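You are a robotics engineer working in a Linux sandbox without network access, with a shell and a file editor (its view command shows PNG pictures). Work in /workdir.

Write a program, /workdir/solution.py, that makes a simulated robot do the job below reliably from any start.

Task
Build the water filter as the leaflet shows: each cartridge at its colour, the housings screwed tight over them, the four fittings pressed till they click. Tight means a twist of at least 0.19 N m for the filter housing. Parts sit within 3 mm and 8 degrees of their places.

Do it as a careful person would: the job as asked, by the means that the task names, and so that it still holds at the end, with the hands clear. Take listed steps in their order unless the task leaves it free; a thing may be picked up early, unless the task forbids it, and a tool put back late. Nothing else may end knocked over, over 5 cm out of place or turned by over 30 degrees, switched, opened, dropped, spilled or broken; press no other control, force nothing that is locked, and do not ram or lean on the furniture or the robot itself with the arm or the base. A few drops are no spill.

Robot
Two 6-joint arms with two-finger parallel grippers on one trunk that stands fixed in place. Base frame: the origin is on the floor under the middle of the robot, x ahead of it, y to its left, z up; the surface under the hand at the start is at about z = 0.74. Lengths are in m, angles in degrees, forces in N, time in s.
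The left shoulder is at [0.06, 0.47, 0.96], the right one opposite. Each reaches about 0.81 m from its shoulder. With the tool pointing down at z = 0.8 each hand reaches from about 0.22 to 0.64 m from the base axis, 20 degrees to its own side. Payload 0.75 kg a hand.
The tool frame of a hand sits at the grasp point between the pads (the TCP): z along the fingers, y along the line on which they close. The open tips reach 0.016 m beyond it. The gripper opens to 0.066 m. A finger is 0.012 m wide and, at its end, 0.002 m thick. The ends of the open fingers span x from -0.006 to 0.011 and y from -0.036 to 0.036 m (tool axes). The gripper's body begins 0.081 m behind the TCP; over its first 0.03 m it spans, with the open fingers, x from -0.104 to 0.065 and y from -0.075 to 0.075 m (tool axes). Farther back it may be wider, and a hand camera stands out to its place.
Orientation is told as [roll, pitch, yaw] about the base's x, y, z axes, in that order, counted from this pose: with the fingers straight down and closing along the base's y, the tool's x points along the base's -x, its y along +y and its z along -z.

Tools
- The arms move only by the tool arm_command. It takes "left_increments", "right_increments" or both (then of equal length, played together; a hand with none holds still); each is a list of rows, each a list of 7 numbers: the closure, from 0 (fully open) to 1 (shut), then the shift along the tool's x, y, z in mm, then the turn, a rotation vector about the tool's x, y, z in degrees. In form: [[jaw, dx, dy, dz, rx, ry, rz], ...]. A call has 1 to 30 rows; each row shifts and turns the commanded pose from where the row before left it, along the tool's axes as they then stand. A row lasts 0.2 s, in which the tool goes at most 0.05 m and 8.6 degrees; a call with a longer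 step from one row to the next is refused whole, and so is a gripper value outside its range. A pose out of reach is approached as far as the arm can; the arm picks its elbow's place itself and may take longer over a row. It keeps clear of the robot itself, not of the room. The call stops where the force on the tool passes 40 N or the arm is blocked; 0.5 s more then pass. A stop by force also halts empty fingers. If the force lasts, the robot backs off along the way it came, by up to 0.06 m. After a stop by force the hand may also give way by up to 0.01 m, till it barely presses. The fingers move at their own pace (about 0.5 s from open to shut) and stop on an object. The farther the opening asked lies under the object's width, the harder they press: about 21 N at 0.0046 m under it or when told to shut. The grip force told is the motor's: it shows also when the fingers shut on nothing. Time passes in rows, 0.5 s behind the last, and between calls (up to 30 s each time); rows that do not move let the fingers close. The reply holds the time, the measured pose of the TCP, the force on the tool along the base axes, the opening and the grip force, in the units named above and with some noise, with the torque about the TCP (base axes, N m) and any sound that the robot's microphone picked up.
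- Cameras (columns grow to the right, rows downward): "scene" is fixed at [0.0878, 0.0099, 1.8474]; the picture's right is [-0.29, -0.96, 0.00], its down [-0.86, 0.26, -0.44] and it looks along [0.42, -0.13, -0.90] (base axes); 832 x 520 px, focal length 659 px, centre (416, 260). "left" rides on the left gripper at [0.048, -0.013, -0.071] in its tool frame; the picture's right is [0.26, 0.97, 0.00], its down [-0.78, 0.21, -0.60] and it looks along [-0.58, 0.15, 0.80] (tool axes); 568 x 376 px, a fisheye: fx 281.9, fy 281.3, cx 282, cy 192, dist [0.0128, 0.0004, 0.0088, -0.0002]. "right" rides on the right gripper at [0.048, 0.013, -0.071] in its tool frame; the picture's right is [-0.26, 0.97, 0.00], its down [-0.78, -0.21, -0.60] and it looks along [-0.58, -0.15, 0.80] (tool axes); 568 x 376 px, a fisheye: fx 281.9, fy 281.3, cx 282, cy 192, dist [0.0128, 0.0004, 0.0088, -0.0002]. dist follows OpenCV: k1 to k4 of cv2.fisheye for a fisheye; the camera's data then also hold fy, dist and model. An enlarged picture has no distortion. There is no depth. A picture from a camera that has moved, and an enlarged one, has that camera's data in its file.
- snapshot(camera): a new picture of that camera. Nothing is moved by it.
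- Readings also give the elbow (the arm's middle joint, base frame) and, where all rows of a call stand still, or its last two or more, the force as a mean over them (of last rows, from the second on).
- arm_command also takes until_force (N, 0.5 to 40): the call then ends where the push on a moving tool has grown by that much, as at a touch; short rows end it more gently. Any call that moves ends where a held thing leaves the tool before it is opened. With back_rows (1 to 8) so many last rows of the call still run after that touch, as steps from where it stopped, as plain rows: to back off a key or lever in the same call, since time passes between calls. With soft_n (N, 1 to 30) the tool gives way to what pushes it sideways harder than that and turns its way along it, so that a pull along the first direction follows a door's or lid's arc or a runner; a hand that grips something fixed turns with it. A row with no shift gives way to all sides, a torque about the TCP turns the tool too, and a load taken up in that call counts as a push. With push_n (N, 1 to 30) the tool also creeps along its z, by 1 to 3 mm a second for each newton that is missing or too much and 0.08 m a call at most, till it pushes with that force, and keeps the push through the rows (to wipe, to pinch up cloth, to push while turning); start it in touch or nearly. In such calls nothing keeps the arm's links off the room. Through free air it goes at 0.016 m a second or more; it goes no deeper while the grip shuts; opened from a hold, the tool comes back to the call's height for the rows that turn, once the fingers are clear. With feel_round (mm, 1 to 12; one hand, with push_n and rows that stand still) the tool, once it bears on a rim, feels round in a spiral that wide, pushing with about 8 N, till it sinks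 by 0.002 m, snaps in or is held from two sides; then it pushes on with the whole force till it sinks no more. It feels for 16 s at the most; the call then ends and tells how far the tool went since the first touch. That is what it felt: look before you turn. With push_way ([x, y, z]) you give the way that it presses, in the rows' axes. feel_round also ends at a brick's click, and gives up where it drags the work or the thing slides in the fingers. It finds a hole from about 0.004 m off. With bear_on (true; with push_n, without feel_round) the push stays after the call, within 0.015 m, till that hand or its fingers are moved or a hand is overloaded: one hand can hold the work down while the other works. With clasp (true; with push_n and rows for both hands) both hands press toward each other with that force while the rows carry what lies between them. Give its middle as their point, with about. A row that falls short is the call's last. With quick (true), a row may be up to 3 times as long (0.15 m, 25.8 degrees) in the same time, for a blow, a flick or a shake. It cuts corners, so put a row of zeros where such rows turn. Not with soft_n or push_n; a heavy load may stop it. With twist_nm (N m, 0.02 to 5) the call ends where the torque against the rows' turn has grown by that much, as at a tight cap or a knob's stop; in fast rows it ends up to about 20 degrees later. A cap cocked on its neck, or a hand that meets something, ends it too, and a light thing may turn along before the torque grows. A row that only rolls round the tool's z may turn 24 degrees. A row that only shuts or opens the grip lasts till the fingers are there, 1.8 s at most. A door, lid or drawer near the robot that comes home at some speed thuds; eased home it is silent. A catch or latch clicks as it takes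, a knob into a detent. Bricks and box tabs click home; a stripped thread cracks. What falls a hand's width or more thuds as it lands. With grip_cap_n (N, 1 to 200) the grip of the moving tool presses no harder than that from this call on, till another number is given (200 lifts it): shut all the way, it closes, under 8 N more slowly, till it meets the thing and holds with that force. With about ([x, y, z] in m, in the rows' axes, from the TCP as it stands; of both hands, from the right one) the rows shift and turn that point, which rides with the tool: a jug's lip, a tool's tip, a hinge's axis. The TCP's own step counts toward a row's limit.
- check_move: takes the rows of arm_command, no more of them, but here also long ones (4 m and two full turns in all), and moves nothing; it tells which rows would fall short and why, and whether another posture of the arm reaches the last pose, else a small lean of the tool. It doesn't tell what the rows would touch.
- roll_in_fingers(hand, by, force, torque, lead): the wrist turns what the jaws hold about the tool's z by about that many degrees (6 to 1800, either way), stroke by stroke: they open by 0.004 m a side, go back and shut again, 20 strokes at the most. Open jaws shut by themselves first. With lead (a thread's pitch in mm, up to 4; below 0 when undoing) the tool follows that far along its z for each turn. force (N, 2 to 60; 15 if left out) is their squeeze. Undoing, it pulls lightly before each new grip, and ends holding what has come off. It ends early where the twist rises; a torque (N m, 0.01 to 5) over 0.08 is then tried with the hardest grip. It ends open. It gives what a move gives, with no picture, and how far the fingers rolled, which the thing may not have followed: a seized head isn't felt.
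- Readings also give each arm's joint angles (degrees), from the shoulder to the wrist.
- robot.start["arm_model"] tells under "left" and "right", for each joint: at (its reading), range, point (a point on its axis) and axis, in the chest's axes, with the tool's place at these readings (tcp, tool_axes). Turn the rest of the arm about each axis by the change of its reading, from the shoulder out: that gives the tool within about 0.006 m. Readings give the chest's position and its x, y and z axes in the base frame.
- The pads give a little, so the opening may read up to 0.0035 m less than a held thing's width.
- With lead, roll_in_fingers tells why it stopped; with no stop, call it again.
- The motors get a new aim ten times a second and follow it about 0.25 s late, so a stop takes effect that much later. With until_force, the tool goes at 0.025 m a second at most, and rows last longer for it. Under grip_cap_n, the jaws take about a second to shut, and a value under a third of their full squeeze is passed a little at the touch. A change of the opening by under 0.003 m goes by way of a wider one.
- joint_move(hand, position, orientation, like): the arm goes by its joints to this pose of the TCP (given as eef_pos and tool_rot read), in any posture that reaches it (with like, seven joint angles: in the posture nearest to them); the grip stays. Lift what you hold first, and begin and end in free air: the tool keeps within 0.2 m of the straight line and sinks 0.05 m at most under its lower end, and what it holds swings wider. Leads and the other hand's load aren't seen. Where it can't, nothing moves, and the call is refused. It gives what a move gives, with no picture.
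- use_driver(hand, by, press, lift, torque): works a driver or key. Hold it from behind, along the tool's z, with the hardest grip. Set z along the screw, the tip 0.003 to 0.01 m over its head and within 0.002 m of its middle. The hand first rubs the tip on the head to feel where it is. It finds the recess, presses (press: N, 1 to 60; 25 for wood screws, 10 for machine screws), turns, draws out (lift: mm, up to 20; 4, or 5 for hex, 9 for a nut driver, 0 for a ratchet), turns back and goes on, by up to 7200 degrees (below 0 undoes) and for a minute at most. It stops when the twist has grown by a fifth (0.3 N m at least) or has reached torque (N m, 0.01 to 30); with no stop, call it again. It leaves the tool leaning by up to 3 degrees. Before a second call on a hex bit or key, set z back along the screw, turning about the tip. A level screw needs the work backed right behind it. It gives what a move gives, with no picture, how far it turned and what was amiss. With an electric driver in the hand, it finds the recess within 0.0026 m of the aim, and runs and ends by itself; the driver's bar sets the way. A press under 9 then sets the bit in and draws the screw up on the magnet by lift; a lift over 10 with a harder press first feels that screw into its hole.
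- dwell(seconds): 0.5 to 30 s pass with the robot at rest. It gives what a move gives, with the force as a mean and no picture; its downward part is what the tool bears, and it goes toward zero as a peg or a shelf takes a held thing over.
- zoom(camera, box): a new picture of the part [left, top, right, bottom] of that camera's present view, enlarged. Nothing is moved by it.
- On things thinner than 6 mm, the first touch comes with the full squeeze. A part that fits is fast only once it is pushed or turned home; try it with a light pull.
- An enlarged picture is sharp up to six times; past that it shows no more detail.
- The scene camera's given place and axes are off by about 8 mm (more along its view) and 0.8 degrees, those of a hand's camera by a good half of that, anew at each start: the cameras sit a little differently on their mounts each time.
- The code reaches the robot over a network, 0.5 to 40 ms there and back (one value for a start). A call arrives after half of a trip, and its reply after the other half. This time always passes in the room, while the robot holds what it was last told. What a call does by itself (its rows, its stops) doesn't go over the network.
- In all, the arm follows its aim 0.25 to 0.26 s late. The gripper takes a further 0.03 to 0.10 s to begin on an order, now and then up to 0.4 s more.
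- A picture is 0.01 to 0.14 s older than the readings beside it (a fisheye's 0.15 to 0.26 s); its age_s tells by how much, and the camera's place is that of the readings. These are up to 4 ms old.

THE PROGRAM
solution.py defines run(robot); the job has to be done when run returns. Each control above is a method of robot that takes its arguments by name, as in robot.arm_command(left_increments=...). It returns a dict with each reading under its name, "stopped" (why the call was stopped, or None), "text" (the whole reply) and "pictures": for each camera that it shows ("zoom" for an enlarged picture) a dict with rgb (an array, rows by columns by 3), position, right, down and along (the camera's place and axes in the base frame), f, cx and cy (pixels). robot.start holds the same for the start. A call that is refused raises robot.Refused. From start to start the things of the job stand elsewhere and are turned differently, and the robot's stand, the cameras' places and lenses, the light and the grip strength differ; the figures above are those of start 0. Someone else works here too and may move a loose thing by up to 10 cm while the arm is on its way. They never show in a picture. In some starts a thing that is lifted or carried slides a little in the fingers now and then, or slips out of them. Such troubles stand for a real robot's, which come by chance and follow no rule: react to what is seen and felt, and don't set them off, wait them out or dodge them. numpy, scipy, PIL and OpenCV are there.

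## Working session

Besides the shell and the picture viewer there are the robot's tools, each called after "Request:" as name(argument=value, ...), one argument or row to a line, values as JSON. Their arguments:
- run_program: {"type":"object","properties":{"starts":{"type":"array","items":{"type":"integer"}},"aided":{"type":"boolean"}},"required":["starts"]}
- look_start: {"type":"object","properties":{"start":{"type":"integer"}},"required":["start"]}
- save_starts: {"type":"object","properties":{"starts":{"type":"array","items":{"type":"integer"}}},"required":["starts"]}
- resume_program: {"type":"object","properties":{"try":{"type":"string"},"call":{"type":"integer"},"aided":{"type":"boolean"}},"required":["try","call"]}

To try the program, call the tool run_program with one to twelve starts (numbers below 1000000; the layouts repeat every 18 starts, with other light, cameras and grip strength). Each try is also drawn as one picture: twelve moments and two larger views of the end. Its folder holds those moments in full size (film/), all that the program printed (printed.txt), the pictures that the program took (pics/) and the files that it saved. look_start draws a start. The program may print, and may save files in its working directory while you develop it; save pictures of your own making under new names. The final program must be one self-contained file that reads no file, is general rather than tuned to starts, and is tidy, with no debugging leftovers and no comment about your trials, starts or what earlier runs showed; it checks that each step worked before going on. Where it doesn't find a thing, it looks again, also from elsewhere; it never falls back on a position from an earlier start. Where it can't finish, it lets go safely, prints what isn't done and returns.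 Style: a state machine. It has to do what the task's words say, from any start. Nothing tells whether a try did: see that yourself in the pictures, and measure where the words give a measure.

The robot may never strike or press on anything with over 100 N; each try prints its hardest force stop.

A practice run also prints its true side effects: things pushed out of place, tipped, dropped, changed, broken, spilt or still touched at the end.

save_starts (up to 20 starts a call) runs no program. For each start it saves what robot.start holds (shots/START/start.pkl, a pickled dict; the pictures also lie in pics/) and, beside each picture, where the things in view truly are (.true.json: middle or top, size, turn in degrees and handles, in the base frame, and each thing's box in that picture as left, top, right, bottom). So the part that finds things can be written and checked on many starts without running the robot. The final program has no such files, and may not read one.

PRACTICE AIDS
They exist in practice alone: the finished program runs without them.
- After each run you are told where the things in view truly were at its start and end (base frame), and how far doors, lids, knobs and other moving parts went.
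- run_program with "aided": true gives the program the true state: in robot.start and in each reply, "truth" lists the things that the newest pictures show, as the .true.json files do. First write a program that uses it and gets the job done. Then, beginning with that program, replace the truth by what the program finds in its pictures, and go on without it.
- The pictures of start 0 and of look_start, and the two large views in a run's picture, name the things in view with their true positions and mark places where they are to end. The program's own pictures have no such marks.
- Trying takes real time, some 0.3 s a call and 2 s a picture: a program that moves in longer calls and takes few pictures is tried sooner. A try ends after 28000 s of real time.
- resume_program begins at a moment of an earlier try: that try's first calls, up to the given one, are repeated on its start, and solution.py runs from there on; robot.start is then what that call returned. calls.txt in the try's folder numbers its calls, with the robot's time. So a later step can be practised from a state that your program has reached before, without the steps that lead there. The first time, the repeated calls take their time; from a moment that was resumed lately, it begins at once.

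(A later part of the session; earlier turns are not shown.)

```bash
cd /workdir; cat src/a_geometry.py src/b_shape.py src/d_parts.py
```

```text
"""Builds the water filter with two arms, as a state machine over what the cameras show.

Every part has a shape model.  The scene camera finds the parts, the hand cameras measure each
part against the fingers or against the filter base, and a planner picks grasps that are in reach
and clear of everything else.  Lengths are in metres, angles in radians, poses are 4 x 4 matrices.
"""
import os

os.environ.setdefault("OPENBLAS_NUM_THREADS", "1")

from dataclasses import dataclass

import cv2
import numpy as np
from scipy.spatial import ConvexHull
from scipy.spatial.transform import Rotation

cv2.setNumThreads(1)

DEG = np.pi / 180
MM = 1e-3
UP = np.array([0.0, 0.0, 1.0])


# ---------------------------------------------------------------------------------- geometry

def rot_x(a):
    c, s = np.cos(a), np.sin(a)
    return np.array([[1, 0, 0], [0, c, -s], [0, s, c]])


def rot_y(a):
    c, s = np.cos(a), np.sin(a)
    return np.array([[c, 0, s], [0, 1, 0], [-s, 0, c]])


def rot_z(a):
    c, s = np.cos(a), np.sin(a)
    return np.array([[c, -s, 0], [s, c, 0], [0, 0, 1]])


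def rot(vector):
    return Rotation.from_rotvec(vector).as_matrix()


def rotvec(matrix):
    return Rotation.from_matrix(matrix).as_rotvec()


def frame(rotation=None, origin=(0, 0, 0)):
    pose = np.eye(4)
    if rotation is not None:
        pose[:3, :3] = rotation
    pose[:3, 3] = origin
    return pose


def shift(vector):
    return frame(None, vector)


def inverse(pose):
    return frame(pose[:3, :3].T, -pose[:3, :3].T @ pose[:3, 3])


def apply(pose, points):
    return np.asarray(points) @ pose[:3, :3].T + pose[:3, 3]


def norm(vectors):
    return np.sqrt(np.einsum("...k,...k", vectors, vectors))


def unit(vectors):
    return vectors / np.maximum(norm(vectors), 1e-12)[..., None]


def cross(a, b):
    return np.array([a[1] * b[2] - a[2] * b[1], a[2] * b[0] - a[0] * b[2], a[0] * b[1] - a[1] * b[0]])


def circle(axis, count):
    """Directions all round the axis, and the tangents there."""
    angles = np.arange(count)[:, None] * 2 * np.pi / count
    first = unit(cross(axis, (0.3, 0.8, 0.5)))
    second = cross(axis, first)
    return np.cos(angles) * first + np.sin(angles) * second, np.cos(angles) * second - np.sin(angles) * first


def angle_between(a, b):
    return np.arccos(np.clip(unit(a) @ unit(b), -1, 1))


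def wrap(angle):
    return (angle + np.pi) % (2 * np.pi) - np.pi


def heading(vector):
    return np.arctan2(vector[1], vector[0])


def turn_onto(a, b):
    """The least rotation that takes direction a to direction b."""
    return rot(unit(cross(a, b)) * angle_between(a, b))


def moved(pose, twist, pivot):
    """The pose, turned by twist[3:] about the pivot and shifted by twist[:3]."""
    turn = rot(twist[3:])
    return frame(turn, pivot + twist[:3] - turn @ pivot) @ pose


def twist_between(a, b, pivot):
    """The twist about the pivot that takes pose a to pose b."""
    change = b @ inverse(a)
    return np.concatenate([apply(change, pivot) - pivot, rotvec(change[:3, :3])])


def twist_map(origin, point, axes):
    """Turns a twist about the origin, given in these axes, into a twist about the point."""
    return np.block([[axes, np.cross(axes.T, point - origin).T], [np.zeros((3, 3)), axes]])


def blend(a, b, share):
    turn = rotvec(a[:3, :3].T @ b[:3, :3])
    return frame(a[:3, :3] @ rot(turn * share), a[:3, 3] + (b[:3, 3] - a[:3, 3]) * share)


def gap_between(a, b):
    """Distance and angle from one pose to another."""
    cosine = (np.sum(a[:3, :3] * b[:3, :3]) - 1) / 2
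    return norm(a[:3, 3] - b[:3, 3]), np.arccos(np.clip(cosine, -1, 1))


# ------------------------------------------------------------------------------ shape models

class Shape:
    """A body of cones and convex hulls, with the edges by which a picture shows it.

    Sizes are given in millimetres.  An edge's tone is +1 where the body is brighter than what
    lies beside it, -1 where it is darker and 0 where that is not known.
    """

    def __init__(self):
        self.cones, self.opaque, self.hulls, self.rings, self.lines = [], [], [], [], []
        self.points = np.zeros((0, 3))      # spread over the surface

    def lathe(self, profile, origin=(0, 0, 0), axis=UP, tone=0, creases=(), shown=True, clear=False):
        """Adds a body of revolution; profile lists (height, radius) from its foot upward."""
        origin, axis = np.array(origin) * MM, unit(np.array(axis, float))
        profile = np.array([(profile[0][0], 0), *profile, (profile[-1][0], 0)]) * MM
        normals = unit(np.diff(profile, axis=0)[:, ::-1] * [-1, 1])
        for (h0, r0), (h1, r1) in zip(profile, profile[1:]):
            if h1 > h0:
                self.cones.append((origin + axis * h0, axis, h1 - h0, r0, r1, tone if shown else None))
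                self.opaque += [] if clear else self.cones[-1:]
                for share in np.linspace(0, 1, int((h1 - h0) / 0.02) + 2):
                    rim = circle(axis, 12 if r0 > 0.008 else 6)[0] * (r0 + (r1 - r0) * share)
                    self.points = np.vstack([self.points, origin + axis * (h0 + (h1 - h0) * share) + rim])
        for i, (height, radius) in enumerate(profile[1:-1]):
            below, above = normals[i], normals[i + 1]
            convex = below[0] * above[1] - below[1] * above[0] < 0
            if shown and (convex or i in creases):
                self.rings.append((origin + axis * height, axis, radius, tone, (below, above), i in creases))
        return self

    def ring(self, centre, radius, tone=0, axis=UP):
        self.rings.append((np.array(centre) * MM, np.array(axis, float), radius * MM, tone, None, True))
        return self

    def line(self, corners, tone=0):
        """Adds a chain of edges, with the body on their left as seen from outside."""
        corners = np.array(corners) * MM
        self.lines += [(a, b, tone) for a, b in zip(corners, corners[1:])]
        return self

    def hull(self, corners):
        planes = ConvexHull(np.array(corners) * MM).equations
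        self.hulls.append(np.unique(planes.round(7), axis=0))
        self.points = np.vstack([self.points, np.array(corners) * MM])
        return self

    def box(self, low, high, tone=None):
        (x0, y0, z0), (x1, y1, z1) = low, high
        self.hull([(x, y, z) for x in (x0, x1) for y in (y0, y1) for z in (z0, z1)])
        if tone is not None:
            self.line([(x0, y0, z1), (x1, y0, z1), (x1, y1, z1), (x0, y1, z1), (x0, y0, z1)], tone)
        return self

    def edges(self, eye, spacing):
        """Points, tangents and tones of the edges that an eye at this place sees."""
        parts = []
        lines = list(self.lines)
        for foot, axis, length, r0, r1, tone in self.cones:
            to_eye = eye - foot
            across = to_eye - axis * (to_eye @ axis)
            cosine = (r0 + (r1 - r0) / length * (to_eye @ axis)) / max(norm(across), 1e-9)
            if tone is not None and abs(cosine) < 1:
                across = unit(across)
                for side in (1, -1):
                    out = across * cosine + cross(axis, across) * side * np.sqrt(1 - cosine ** 2)
                    ends = (foot + out * r0, foot + axis * length + out * r1)
                    lines.append((*ends[::side], tone))
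        for a, b, tone in lines:
            count = int(norm(b - a) / spacing + 0.5)
            shares = (np.arange(count)[:, None] + 0.5) / max(count, 1)
            parts.append((a + (b - a) * shares, np.tile(unit(b - a), (count, 1)), np.full(count, tone)))
        for centre, axis, radius, tone, faces, crease in self.rings:
            count = max(8, int(2 * np.pi * radius / spacing))
            out, tangents = circle(axis, count)
            points = centre + out * radius
            tones, keep = np.full(count, tone), np.ones(count, bool)
            if faces is not None:
                below, above = (np.sum((n[0] * axis + n[1] * out) * (eye - points), 1) > 0 for n in faces)
                tangents[below & ~above] *= -1
                tones[below & above] = 0
                keep = (below != above) | (below & above & crease)
            parts.append((points[keep], tangents[keep], tones[keep]))
        points, tangents, tones = (np.concatenate(column) for column in zip(*parts))
        seen = ~self.hides(eye, points + unit(eye - points) * 0.3 * MM, -0.1 * MM)
        return points[seen], tangents[seen], tones[seen]

    def hides(self, eye, points, grow):
        """Which of the points the body, grown by this much, hides from the eye."""
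        rays = points - eye
        hidden = np.zeros(len(points), bool)
        for foot, axis, length, r0, r1, _ in self.opaque:
            start, slope = eye - foot, (r1 - r0) / length
            h0, climb = start @ axis, rays @ axis
            climb = np.where(np.abs(climb) < 1e-9, 1e-9, climb)
            pad = max(grow, 0)
            ends = (-pad - h0) / climb, (length + pad - h0) / climb
            near, far = np.maximum(np.minimum(*ends), 0), np.minimum(np.maximum(*ends), 1)
            radius = r0 + grow + slope * h0
            a = np.sum(rays * rays, 1) - climb ** 2 * (1 + slope ** 2)
            b = rays @ start - climb * (h0 + slope * radius)
            c = start @ start - h0 ** 2 - radius ** 2
            vertex = np.clip(-b / np.where(np.abs(a) < 1e-12, 1e-12, a), near, far)
            least = np.minimum.reduce([(a * t + 2 * b) * t + c for t in (near, far, vertex)])
            hidden |= (near < far) & (least < 0)
        for planes in self.hulls:
            rate = rays @ planes[:, :3].T
            rate = np.where(np.abs(rate) < 1e-12, 1e-12, rate)
            entry = (grow - planes[:, 3] - planes[:, :3] @ eye) / rate
            near = np.where(rate < 0, entry, 0).max(1, initial=0)
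            far = np.where(rate > 0, entry, 1).min(1, initial=1)
            hidden |= near < far
        return hidden

    def distance(self, points):
        """About how far each point is from the body; negative inside."""
        least = np.full(points.shape[:-1], np.inf)
        for foot, axis, length, r0, r1, _ in self.cones:
            offset = points - foot
            height = offset @ axis
            radial = np.sqrt(np.maximum(np.sum(offset * offset, -1) - height ** 2, 0))
            side = radial - r0 - (r1 - r0) * np.clip(height / length, 0, 1)
            end = np.maximum(-height, height - length)
            outside = np.hypot(np.maximum(side, 0), np.maximum(end, 0))
            least = np.minimum(least, outside + np.minimum(np.maximum(side, end), 0))
        for planes in self.hulls:
            least = np.minimum(least, (points @ planes[:, :3].T + planes[:, 3]).max(-1))
        return least


# ------------------------------------------------------------------------------------- parts

TABLE = 0.74
BOARD_THICKNESS = 9 * MM
BOSSES = [(-86, 24), (0, 24), (86, 24)]
INLET, VENT, TAP, OUTLET = (-104, -38), (-43, -38), (43, -38), (104, -38)
BASE_HEIGHT = 33.4 * MM
HOLDERS = [(-265.4, -105.6, 16.5), (-213, -105.6, 16.5), (205.1, -105.7, 17)]
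STEM = [(0, 3.7), (1.5, 4.9), (12.4, 4.9)]


def base_shape():
    """The origin is the middle of the top; x runs from IN to OUT and y toward the housings."""
    shape = Shape().box((-130, -62, -26.5), (130, 62, 0), tone=1)
    shape.line([(130, -62, -26.5), (-130, -62, -26.5), (-130, 62, -26.5), (130, 62, -26.5), (130, -62, -26.5)])
    for place in BOSSES:
        shape.lathe([(0, 26.7), (1.7, 26.7)], (*place, 0), tone=-1)
        shape.lathe([(0, 23.5), (9.7, 23.5)], (*place, 0))
        shape.lathe([(9.7, 6.3), (21.3, 6.3), (25.7, 3.7)], (*place, 0), tone=-1)
    for place in (INLET, VENT, OUTLET):
        shape.ring((*place, 0), 5.4, tone=-1)
    return shape.lathe([(0, 3.9), (12, 3.9), (14, 2.5)], (*TAP, 0), tone=-1)


def board_shape():
    """The origin is the middle of the top; the blocks with the holes are on its -y side."""
    shape = Shape().box((-317, -170, -9), (317, 170, 0), tone=0)
    shape.line([(317, -170, -9), (-317, -170, -9), (-317, 170, -9), (317, 170, -9), (317, -170, -9)])
    shape.box((-284.4, -124, 0), (-186.4, -86.5, 16.5), tone=0).box((179.7, -131, 0), (230.7, -80, 17), tone=0)
    for place in HOLDERS:
        shape.ring(place, 5.6, tone=-1)
    return shape


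def leaflet_shape():
    """The origin is the middle of the front edge on the table; the sheet leans back toward y."""
    face = [(-210, 0, 1), (210, 0, 1), (210, 141, 264), (-210, 141, 264)]
    return Shape().hull(face + [(-210, 190, 0), (210, 190, 0)]).line(face + face[:1])


def cartridge_shape():
    return Shape().lathe([(0, 19.4), (91.2, 19.4)], creases=(0, 1)).ring((0, 0, 91.2), 8.75).ring((0, 0, 0), 8.75)


def housing_shape():
    shape = Shape().lathe([(0, 27.6), (16, 27.6)], creases=(0, 1))
    shape.lathe([(8, 27), (101, 27), (106.8, 24.4), (110.6, 17.5)], clear=True)
    return shape.lathe([(8, 23.9), (100.8, 23.9), (105.7, 20.6)])


def stopper_shape():
    return Shape().lathe(STEM + [(15.8, 8.2), (26.4, 8.2), (28.8, 7.2)], creases=(5,))


def knob_shape():
    return Shape().lathe([(0, 12), (1, 13.15), (16.8, 13.15), (19, 11.5)])


def elbow_shape():
    shape = Shape().lathe([(0, 3.8), (1.5, 5), (13.2, 5), (13.2, 9), (37, 9), (38.9, 7.4)])
    return shape.lathe([(0, 7.5), (21.8, 7.5), (21.8, 5.8), (25, 5.8)], (0, 0, 30.1), (1, 0, 0), creases=(2,))


def spout_shape():
    shape = Shape().lathe(STEM + [(12.4, 12.45), (29.7, 12.45), (35, 5.3), (35, 4.5), (79.8, 4.5)])
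    arc = [(26 - 26 * np.cos(a), 0, 79.8 + 26 * np.sin(a)) for a in np.arange(9) * np.pi / 8]
    joints = np.array(arc + [(52, 0, 71)])
    for a, b in zip(joints, joints[1:]):
        shape.lathe([(0, 4.5), (norm(b - a), 4.5)], a, b - a)
    del shape.rings[-19:-1]
    return shape


def finger_section(z):
    """Least and greatest x, inner and outer y of a shut finger at this z, in millimetres."""
    back = 16 - z
    return -1 - 0.36 * back, 9 + 0.196 * back, 0.1 * back, 1.7 + 0.441 * back


def finger_edges(gap):
    """The edges of the fingers that a hand camera sees clearly, in the tool frame."""
    (x0, x1, y0, y1), (u0, u1, v0, v1) = finger_section(16), finger_section(-34)
    chains = [[(u0, v0, -34), (x0, y0, 16), (x1, y0, 16)], [(x1, y1, 16), (u1, v1, -34)],
              [(-8.9, v0, -34), (2.7, 1.75, -1.8), (9, v0, -34)]]
    shape = Shape()
    for side in (1, -1):
        for chain in chains:
            shape.line((np.array(chain) + (0, gap / MM / 2, 0)) * (1, side, 1))
    return shape


def finger_bodies(gap):
    shape = Shape()
    corners = [(x, y, z) for z in (16, -55) for x in finger_section(z)[:2] for y in finger_section(z)[2:]]
    for side in (1, -1):
        shape.hull((np.array(corners) + (0, gap / MM / 2, 0)) * (1, side, 1))
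    return shape


def gripper_balls(gap):
    """Centres and radii of balls that fill the hand, in the tool frame, and the room each needs."""
    balls = []
    for z in (15, 9, 1, -9, -21, -35, -50, -68):
        x0, x1, y0, y1 = finger_section(max(z, -55))
        radius = (y1 - y0) / 2
        balls += [(x, side * (gap / MM / 2 + y0 + radius), z, radius, min(1 + (15 - z) / 12, 4))
                  for x in np.linspace(x0 + 0.7 * radius, x1 - 0.7 * radius, 3) for side in (1, -1)]
    balls += [(x, y, -93, 15, 5) for x in (8, -24) for y in (-62, -31, 0, 31, 62)]
    balls += [(x, side * y, z, r, 5) for x, y, z, r in ((52, 12, -79, 17), (-98, 8, -106, 21), (-78, 8, -116, 21)) for side in (1, -1)]
    balls += [(32, 0, -92, 16, 5), (-52, 0, -115, 20, 5), (-10, 0, -127, 42, 5), (0, 0, -165, 38, 8), (0, 0, -205, 42, 8)]
    balls = np.array(balls) * MM
    return balls[:, :3], balls[:, 3], balls[:, 4]
```

```bash
cd /workdir; cat src/c_vision.py src/e_belief.py
```

```text
# ------------------------------------------------------------------------------------ vision

class View:
    """A picture without distortion, and the camera that took it."""

    def __init__(self, picture, camera):
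        self.rgb, self.camera = picture["rgb"], camera
        self.focal, self.centre = picture["f"], np.array([picture["cx"], picture["cy"]])
        self.size = np.array(self.rgb.shape[1::-1])
        self.smooth = cv2.GaussianBlur(self.rgb.astype(np.float32), (0, 0), 0.7) + 25
        self.blank = cv2.dilate(cv2.erode(np.uint8(self.rgb.max(2) == 0), np.ones((3, 3))), np.ones((13, 13))) > 0
        self.fields, self.sweeps = {}, {}
        self.pose = camera.pose

    @property
    def eye(self):
        return self.pose[:3, 3]

    def project(self, points):
        local = (points - self.eye) @ self.pose[:3, :3]
        return local[..., :2] / np.maximum(local[..., 2:], 1e-3) * self.focal + self.centre

    def rays(self, pixels):
        flat = (np.asarray(pixels) - self.centre) / self.focal
        return np.concatenate([flat, np.ones_like(flat[..., :1])], -1) @ self.pose[:3, :3].T

    def on_level(self, pixels, height):
        rays = self.rays(pixels)
        return self.eye + rays * ((height - self.eye[2]) / rays[..., 2])[..., None]

    def contains(self, pixels, border=3):
        x, y = np.moveaxis(np.clip(pixels, 0, self.size - 1).astype(int), -1, 0)
        return np.all((pixels >= border) & (pixels < self.size - border), -1) & ~self.blank[y, x]

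    def pixel_size(self, point):
        return max((point - self.eye) @ self.pose[:3, 2], 0.03) / self.focal

    def sample(self, image, pixels):
        pixels = pixels.astype(np.float32)
        return cv2.remap(image, pixels[..., 0], pixels[..., 1], cv2.INTER_LINEAR, borderMode=cv2.BORDER_REPLICATE)

    def colours(self, pixels):
        """Brightness, redness and blueness at the pixels, as logarithms against the camera's white."""
        x, y = np.moveaxis(np.clip(pixels, 0, self.size - 1).astype(int), -1, 0)
        red, green, blue = np.moveaxis(np.log((self.smooth[y, x] - 25) / self.camera.white + 0.05), -1, 0)
        return np.stack([(red + green + blue) / 3, red - green, blue - green], -1)

    def edge_field(self, blur):
        """Thin edges as doubled-angle vectors, spread so that a line scores 1 on itself."""
        if None not in self.fields:
            gx, gy = (cv2.Sobel(self.smooth, cv2.CV_32F, *order, scale=1 / 8) for order in ((1, 0), (0, 1)))
            cos2, sin2 = np.mean(gx * gx - gy * gy, 2), np.mean(2 * gx * gy, 2)
            contrast = np.sqrt(np.mean((gx * gx + gy * gy) / self.smooth ** 2, 2))
            power = np.hypot(cos2, sin2) + 1e-12
            angle = np.arctan2(sin2, cos2) / 2
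            x, y = np.meshgrid(*(np.arange(n, dtype=np.float32) for n in self.size))
            ahead, behind = (cv2.remap(power, x + k * np.cos(angle), y + k * np.sin(angle), cv2.INTER_LINEAR) for k in (1, -1))
            weight = np.clip((contrast - 0.008) / 0.022, 0, 1) * (power >= ahead) * (power >= behind)
            self.fields[None] = np.dstack([cos2, sin2]) * (weight / power)[..., None]
        if blur not in self.fields:
            field = cv2.GaussianBlur(self.fields[None], (0, 0), blur) * np.float32(2.5 * blur)
            self.fields[blur] = field / np.maximum(norm(field), 1)[..., None]
        return self.fields[blur]

    def is_busy(self, points, radius):
        """Whether the picture has edges within this distance of each point."""
        self.edge_field(1.5)
        width = 2 * int(radius / self.pixel_size(np.median(points, axis=0))) + 5
        amount = cv2.blur(norm(self.fields[None]), (width, width)) * width
        x, y = self.project(points).astype(int).T
        return amount[y, x] > 0.9


def camera_pose(picture):
    axes = np.column_stack([picture["right"], picture["down"], picture["along"]])
    return frame(Rotation.from_matrix(axes).as_matrix(), picture["position"])


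@dataclass
class Match:
    pose: np.ndarray
    support: float      # share of the visible edge points that lie on an edge of the picture
    count: int          # visible edge points
    strain: float       # how far the pose lies from the guess, in standard deviations
    information: np.ndarray

    @property
    def merit(self):
        return self.support - 0.003 * self.strain ** 2


def spread(across, height=None, tilt=0.0, yaw=None):
    """Columns that span the uncertainty of a pose, as twists."""
    return np.diag([across, across, across if height is None else height, tilt, tilt, tilt if yaw is None else yaw])


class Fitter:
    """Fits the pose of a rigid group of shapes to the edges of one picture."""

    def __init__(self, view, members, pivot, hiders=(), roughness=0.15 * MM):
        self.view, self.members, self.pivot = view, members, np.asarray(pivot)
        self.hiders, self.roughness = hiders, roughness

    def outline(self, pose, step=5.0, border=3):
        """The edges that the camera sees; with no border, also those outside the picture."""
        view = self.view
        spacing = step * view.pixel_size(apply(pose, self.pivot))
        placed = [(shape, pose @ at) for shape, at in self.members]
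        parts = []
        for i, (shape, at) in enumerate(placed):
            points, tangents, tones = shape.edges(apply(inverse(at), view.eye), spacing)
            points, tangents = apply(at, points), tangents @ at[:3, :3].T
            keep = (points - view.eye) @ view.pose[:3, 2] > 0.015
            if border is not None:
                keep &= view.contains(view.project(points), border)
            for other, where, grow in [(*m, 0.5 * MM) for m in placed[:i] + placed[i + 1:]] + list(self.hiders):
                back = inverse(where)
                keep[keep] = ~other.hides(apply(back, view.eye), apply(back, points[keep]), grow)
            parts.append((points[keep], tangents[keep], tones[keep]))
        return [np.concatenate(column) for column in zip(*parts)]

    def directions(self, points, tangents):
        pixels = self.view.project(points)
        return pixels, unit(self.view.project(points + tangents * 1e-4) - pixels)

    def scores(self, points, tangents, twists, pivot, blur):
        """How well the outline lies on edges of the picture after each of these twists."""
        view = self.view
        turns, to_camera = rot(twists[:, 3:]), view.pose[:3, :3]
        axes = (turns.transpose(0, 2, 1) @ to_camera).astype(np.float32)
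        offset = ((pivot + twists[:, :3] - view.eye) @ to_camera).astype(np.float32)
        local = (points - pivot).astype(np.float32) @ axes + offset[:, None]
        flat = local[..., :2] / np.maximum(local[..., 2:], np.float32(0.01))
        along = tangents.astype(np.float32) @ axes
        dx, dy = (along[..., k] - flat[..., k] * along[..., 2] for k in (0, 1))
        pixels = flat * np.float32(view.focal) + view.centre.astype(np.float32)
        field = cv2.remap(view.edge_field(blur), pixels[..., 0], pixels[..., 1], cv2.INTER_NEAREST)
        return np.mean((field[..., 0] * (dy * dy - dx * dx) - field[..., 1] * 2 * dx * dy) / (dx * dx + dy * dy + 1e-9), 1)

    def slide(self, pose, places, turns, step):
        """The best poses among those with the pivot at these places and turned by these angles."""
        view, pivot, found = self.view, apply(pose, self.pivot), []
        points, tangents, _ = self.outline(pose, 3.0, None)
        chosen = np.linspace(0, len(points) - 1, min(len(points), 72)).astype(int)
        field = view.edge_field(float(np.clip(2 ** np.round(np.log2(0.55 * step / view.pixel_size(pivot))), 1, 16)))
        offsets = (view.project(places) - view.project(pivot)).astype(np.float32)
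        for turn in turns:
            pixels, along = self.directions((points[chosen] - pivot) @ rot_z(turn).T + pivot, tangents[chosen] @ rot_z(turn).T)
            weights = np.column_stack([along[:, 1] ** 2 - along[:, 0] ** 2, -2 * along[:, 0] * along[:, 1]]) / len(chosen)
            values = cv2.remap(field, offsets[:, None] + pixels.astype(np.float32), None, cv2.INTER_NEAREST)
            scores = values.reshape(len(places), -1) @ weights.ravel().astype(np.float32)
            for _ in range(3):
                best = scores.argmax()
                found.append((scores[best], turn, places[best]))
                scores[norm(places - places[best]) < 3 * step] = -1
        found.sort(key=lambda entry: -entry[0])
        return [(score, frame(rot_z(turn), place) @ shift(-pivot) @ pose) for score, turn, place in found[:8]]

    def search(self, guess, doubt, effort, keep):
        """The likeliest poses within the doubt about the guess, by a shrinking random search."""
        points, tangents, _ = self.outline(guess)
        if len(points) < 12:
            return []
        chosen = np.linspace(0, len(points) - 1, min(len(points), 120)).astype(int)
        points, tangents = points[chosen], tangents[chosen]
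        pivot = apply(guess, self.pivot)
        random = np.random.default_rng(1)
        steps = random.standard_normal((int(3000 * effort), doubt.shape[1])) * 1.2
        steps[0] = 0
        slopes = (self.slopes(points, self.directions(points, tangents)[1], pivot) @ doubt)
        values, vectors = np.linalg.eigh(slopes.T @ slopes / len(points))
        pixels = np.sqrt(np.maximum(values, 1e-9))
        blurs = [blur for blur in (12, 6, 3) if blur < pixels.max() * 0.6] + [1.5]
        for blur in blurs:
            for _ in range(2):
                merit = self.scores(points, tangents, steps @ doubt.T, pivot, blur) - 0.004 * np.sum(steps ** 2, 1)
                order = np.argsort(-merit)
                best = self.distinct(steps[order[:400]], vectors * pixels, blur, 24)
                stride = vectors * np.minimum(blur * 0.7 / pixels, 0.7)
                steps = np.vstack([best, np.repeat(best, 36, 0) + random.standard_normal((36 * len(best), len(pixels))) @ stride.T])
        return [moved(guess, doubt @ step, pivot) for step in self.distinct(best, vectors * pixels, 3.0, keep)]

    @staticmethod
    def distinct(steps, metric, apart, count):
        places, kept = steps @ metric, []
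        free = np.ones(len(steps), bool)
        while free.any() and len(kept) < count:
            kept.append(np.argmax(free))
            free &= norm(places - places[kept[-1]]) > apart
        return steps[kept]

    def slopes(self, points, along, pivot):
        """Pixels by which each edge point moves across its edge, per unit of twist."""
        view = self.view
        local = (points - view.eye) @ view.pose[:3, :3]
        across = np.column_stack([-along[:, 1], along[:, 0]])
        rate = np.column_stack([across, -np.sum(across * local[:, :2], 1) / local[:, 2]]) * (view.focal / local[:, 2:])
        rate = rate @ view.pose[:3, :3].T
        return np.hstack([rate, np.cross(points - pivot, rate)])

    def offsets(self, pixels, along, tones, reach):
        """For each edge point, how far across it the picture's edge lies, and how clear it is."""
        across = np.column_stack([-along[:, 1], along[:, 0]])
        steps = np.arange(-reach - 2, reach + 2.1, 0.5)
        grid = pixels[:, None] + across[:, None] * steps[:, None]
        profile = sum(self.view.sample(self.view.smooth, grid + k * along[:, None]) for k in (-1.5, 0, 1.5)) / 3
        rise = (profile[:, 4:] - profile[:, :-4]) / 2
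        steep = norm(rise)
        clear = norm(rise / profile[:, 2:-2])[:, 1:-1] / np.sqrt(3)
        fits = (rise[:, 1:-1] @ np.float32([0.25, 0.25, 0.5])) * tones[:, None] <= 0
        left, middle, right = steep[:, :-2], steep[:, 1:-1], steep[:, 2:]
        peak = (middle >= left) & (middle > right) & fits & (clear > 0.01)
        merit = peak * np.minimum(clear, 0.15) ** 0.7 * np.exp(-(steps[3:-3] / (reach + 0.5)) ** 2)
        best = np.arange(len(pixels)), merit.argmax(1)
        left, middle, right, found = left[best], middle[best], right[best], merit[best] > 0
        offset = steps[3:-3][best[1]] + 0.25 * (left - right) / np.minimum(left - 2 * middle + right, -1e-9)
        return np.where(found, offset, 0), found * np.minimum(clear[best] / 0.035, 1)

    def refine(self, start, guess, doubt, reaches=(5, 3, 2)):
        """Weighs the edges near the outline against the doubt; the outline may swell or shrink a little."""
        pivot = apply(guess, self.pivot)
        step = np.linalg.lstsq(doubt, twist_between(guess, start, pivot), rcond=None)[0]
        pose = moved(guess, doubt @ step, pivot)
        noise = max(0.45, 0.7 * self.roughness / self.view.pixel_size(pivot))
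        for reach in reaches:
            points, tangents, tones = self.outline(pose)
            if len(points) < 12:
                return Match(pose, 0.0, len(points), 0.0, np.zeros((6, 6)))
            pixels, along = self.directions(points, tangents)
            reach *= max(1.0, noise / 0.7)
            offset, clear = self.offsets(pixels, along, tones, reach)
            slopes = np.column_stack([self.slopes(points, along, apply(pose, self.pivot)), np.full(len(points), 1.2 * noise)])
            rates, change = np.hstack([slopes[:, :6] @ doubt, slopes[:, 6:]]), np.zeros(len(step) + 1)
            for width in (2.0, 1.3, 0.9, 0.7):
                miss = (offset - rates @ change) / (width * reach)
                weight = clear * np.maximum(1 - miss ** 2, 0) ** 2 / noise ** 2 * min(1, 16 / len(points))
                normal = rates.T @ (rates * weight[:, None]) + np.eye(len(change))
                change = np.linalg.solve(normal, rates.T @ (weight * offset) - np.append(step, 0))
            step = step + change[:-1]
            pose = moved(guess, doubt @ step, pivot)
        support = np.mean(clear * np.exp(-0.5 * ((offset - rates @ change) / (2 * noise)) ** 2))
        full = slopes.T @ (slopes * weight[:, None])
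        information = full[:6, :6] - np.outer(full[6, :6], full[6, :6]) / (full[6, 6] + 1)
        return Match(pose, support, len(points), np.hypot(norm(step), change[-1]), information)

    def fit(self, guess, doubt, effort=1.0, keep=3):
        matches = [self.refine(start, guess, doubt) for start in self.search(guess, doubt, effort, keep)]
        if not matches:
            return Match(guess, 0.0, 0, 0.0, np.zeros((6, 6)))
        best = max(matches, key=lambda match: match.merit)
        return self.refine(best.pose, guess, doubt, (3, 2))


# ------------------------------------------------------------------------------------ belief

class Belief:
    """One Gaussian over the errors of all poses and calibrations, updated from picture fits."""

    SIZE = 160

    def __init__(self):
        self.covariance = np.zeros((self.SIZE, self.SIZE))
        self.members, self.used = [], 0

    def enrol(self, member, count):
        self.members.append(member)
        self.used += count
        return slice(self.used - count, self.used)

    def fade(self, slots, share, doubt):
        """Keeps this share of the errors in the slots and adds new, independent doubt."""
        self.covariance[slots] *= share
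        self.covariance[:, slots] *= share
        self.covariance[slots, slots] += doubt @ doubt.T

    def update(self, jacobian, prior, twist, information):
        """Takes in a fitted twist, which already weighs the picture against the prior."""
        link = self.covariance @ jacobian.T
        step = link @ np.linalg.solve(prior, twist)
        self.covariance -= link @ information @ np.linalg.solve(np.eye(6) + prior @ information, link.T)
        self.covariance = (self.covariance + self.covariance.T) / 2
        for member in self.members:
            member.correct(step[member.slots])


class Body:
    """Something with an uncertain pose in the frame of its parent, or of the robot."""

    def __init__(self, belief, local, doubt, parent=None, pivot=(0, 0, 0)):
        self.belief, self.slots, self.pivot = belief, belief.enrol(self, 6), np.array(pivot, float)
        self.put(local, doubt, parent)

    def put(self, local, doubt, parent=None):
        self.local, self.parent = local, parent
        self.belief.fade(self.slots, 0.0, doubt)

    def loosen(self, doubt):
        self.belief.fade(self.slots, 1.0, doubt)

    @property
    def pose(self):
        return self.local if self.parent is None else self.parent.pose @ self.local

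    @property
    def middle(self):
        return apply(self.pose, self.pivot)

    def jacobian(self, point):
        """The body's twist about the point, per unit of each error."""
        jacobian = np.zeros((6, Belief.SIZE)) if self.parent is None else self.parent.jacobian(point)
        axes = np.eye(3) if self.parent is None else self.parent.pose[:3, :3]
        jacobian[:, self.slots] += twist_map(self.middle, point, axes)
        return jacobian

    def correct(self, step):
        self.local = moved(self.local, step, apply(self.local, self.pivot))


class Camera(Body):
    white = np.full(3, 230.0)       # how it shows the top of the filter base
```

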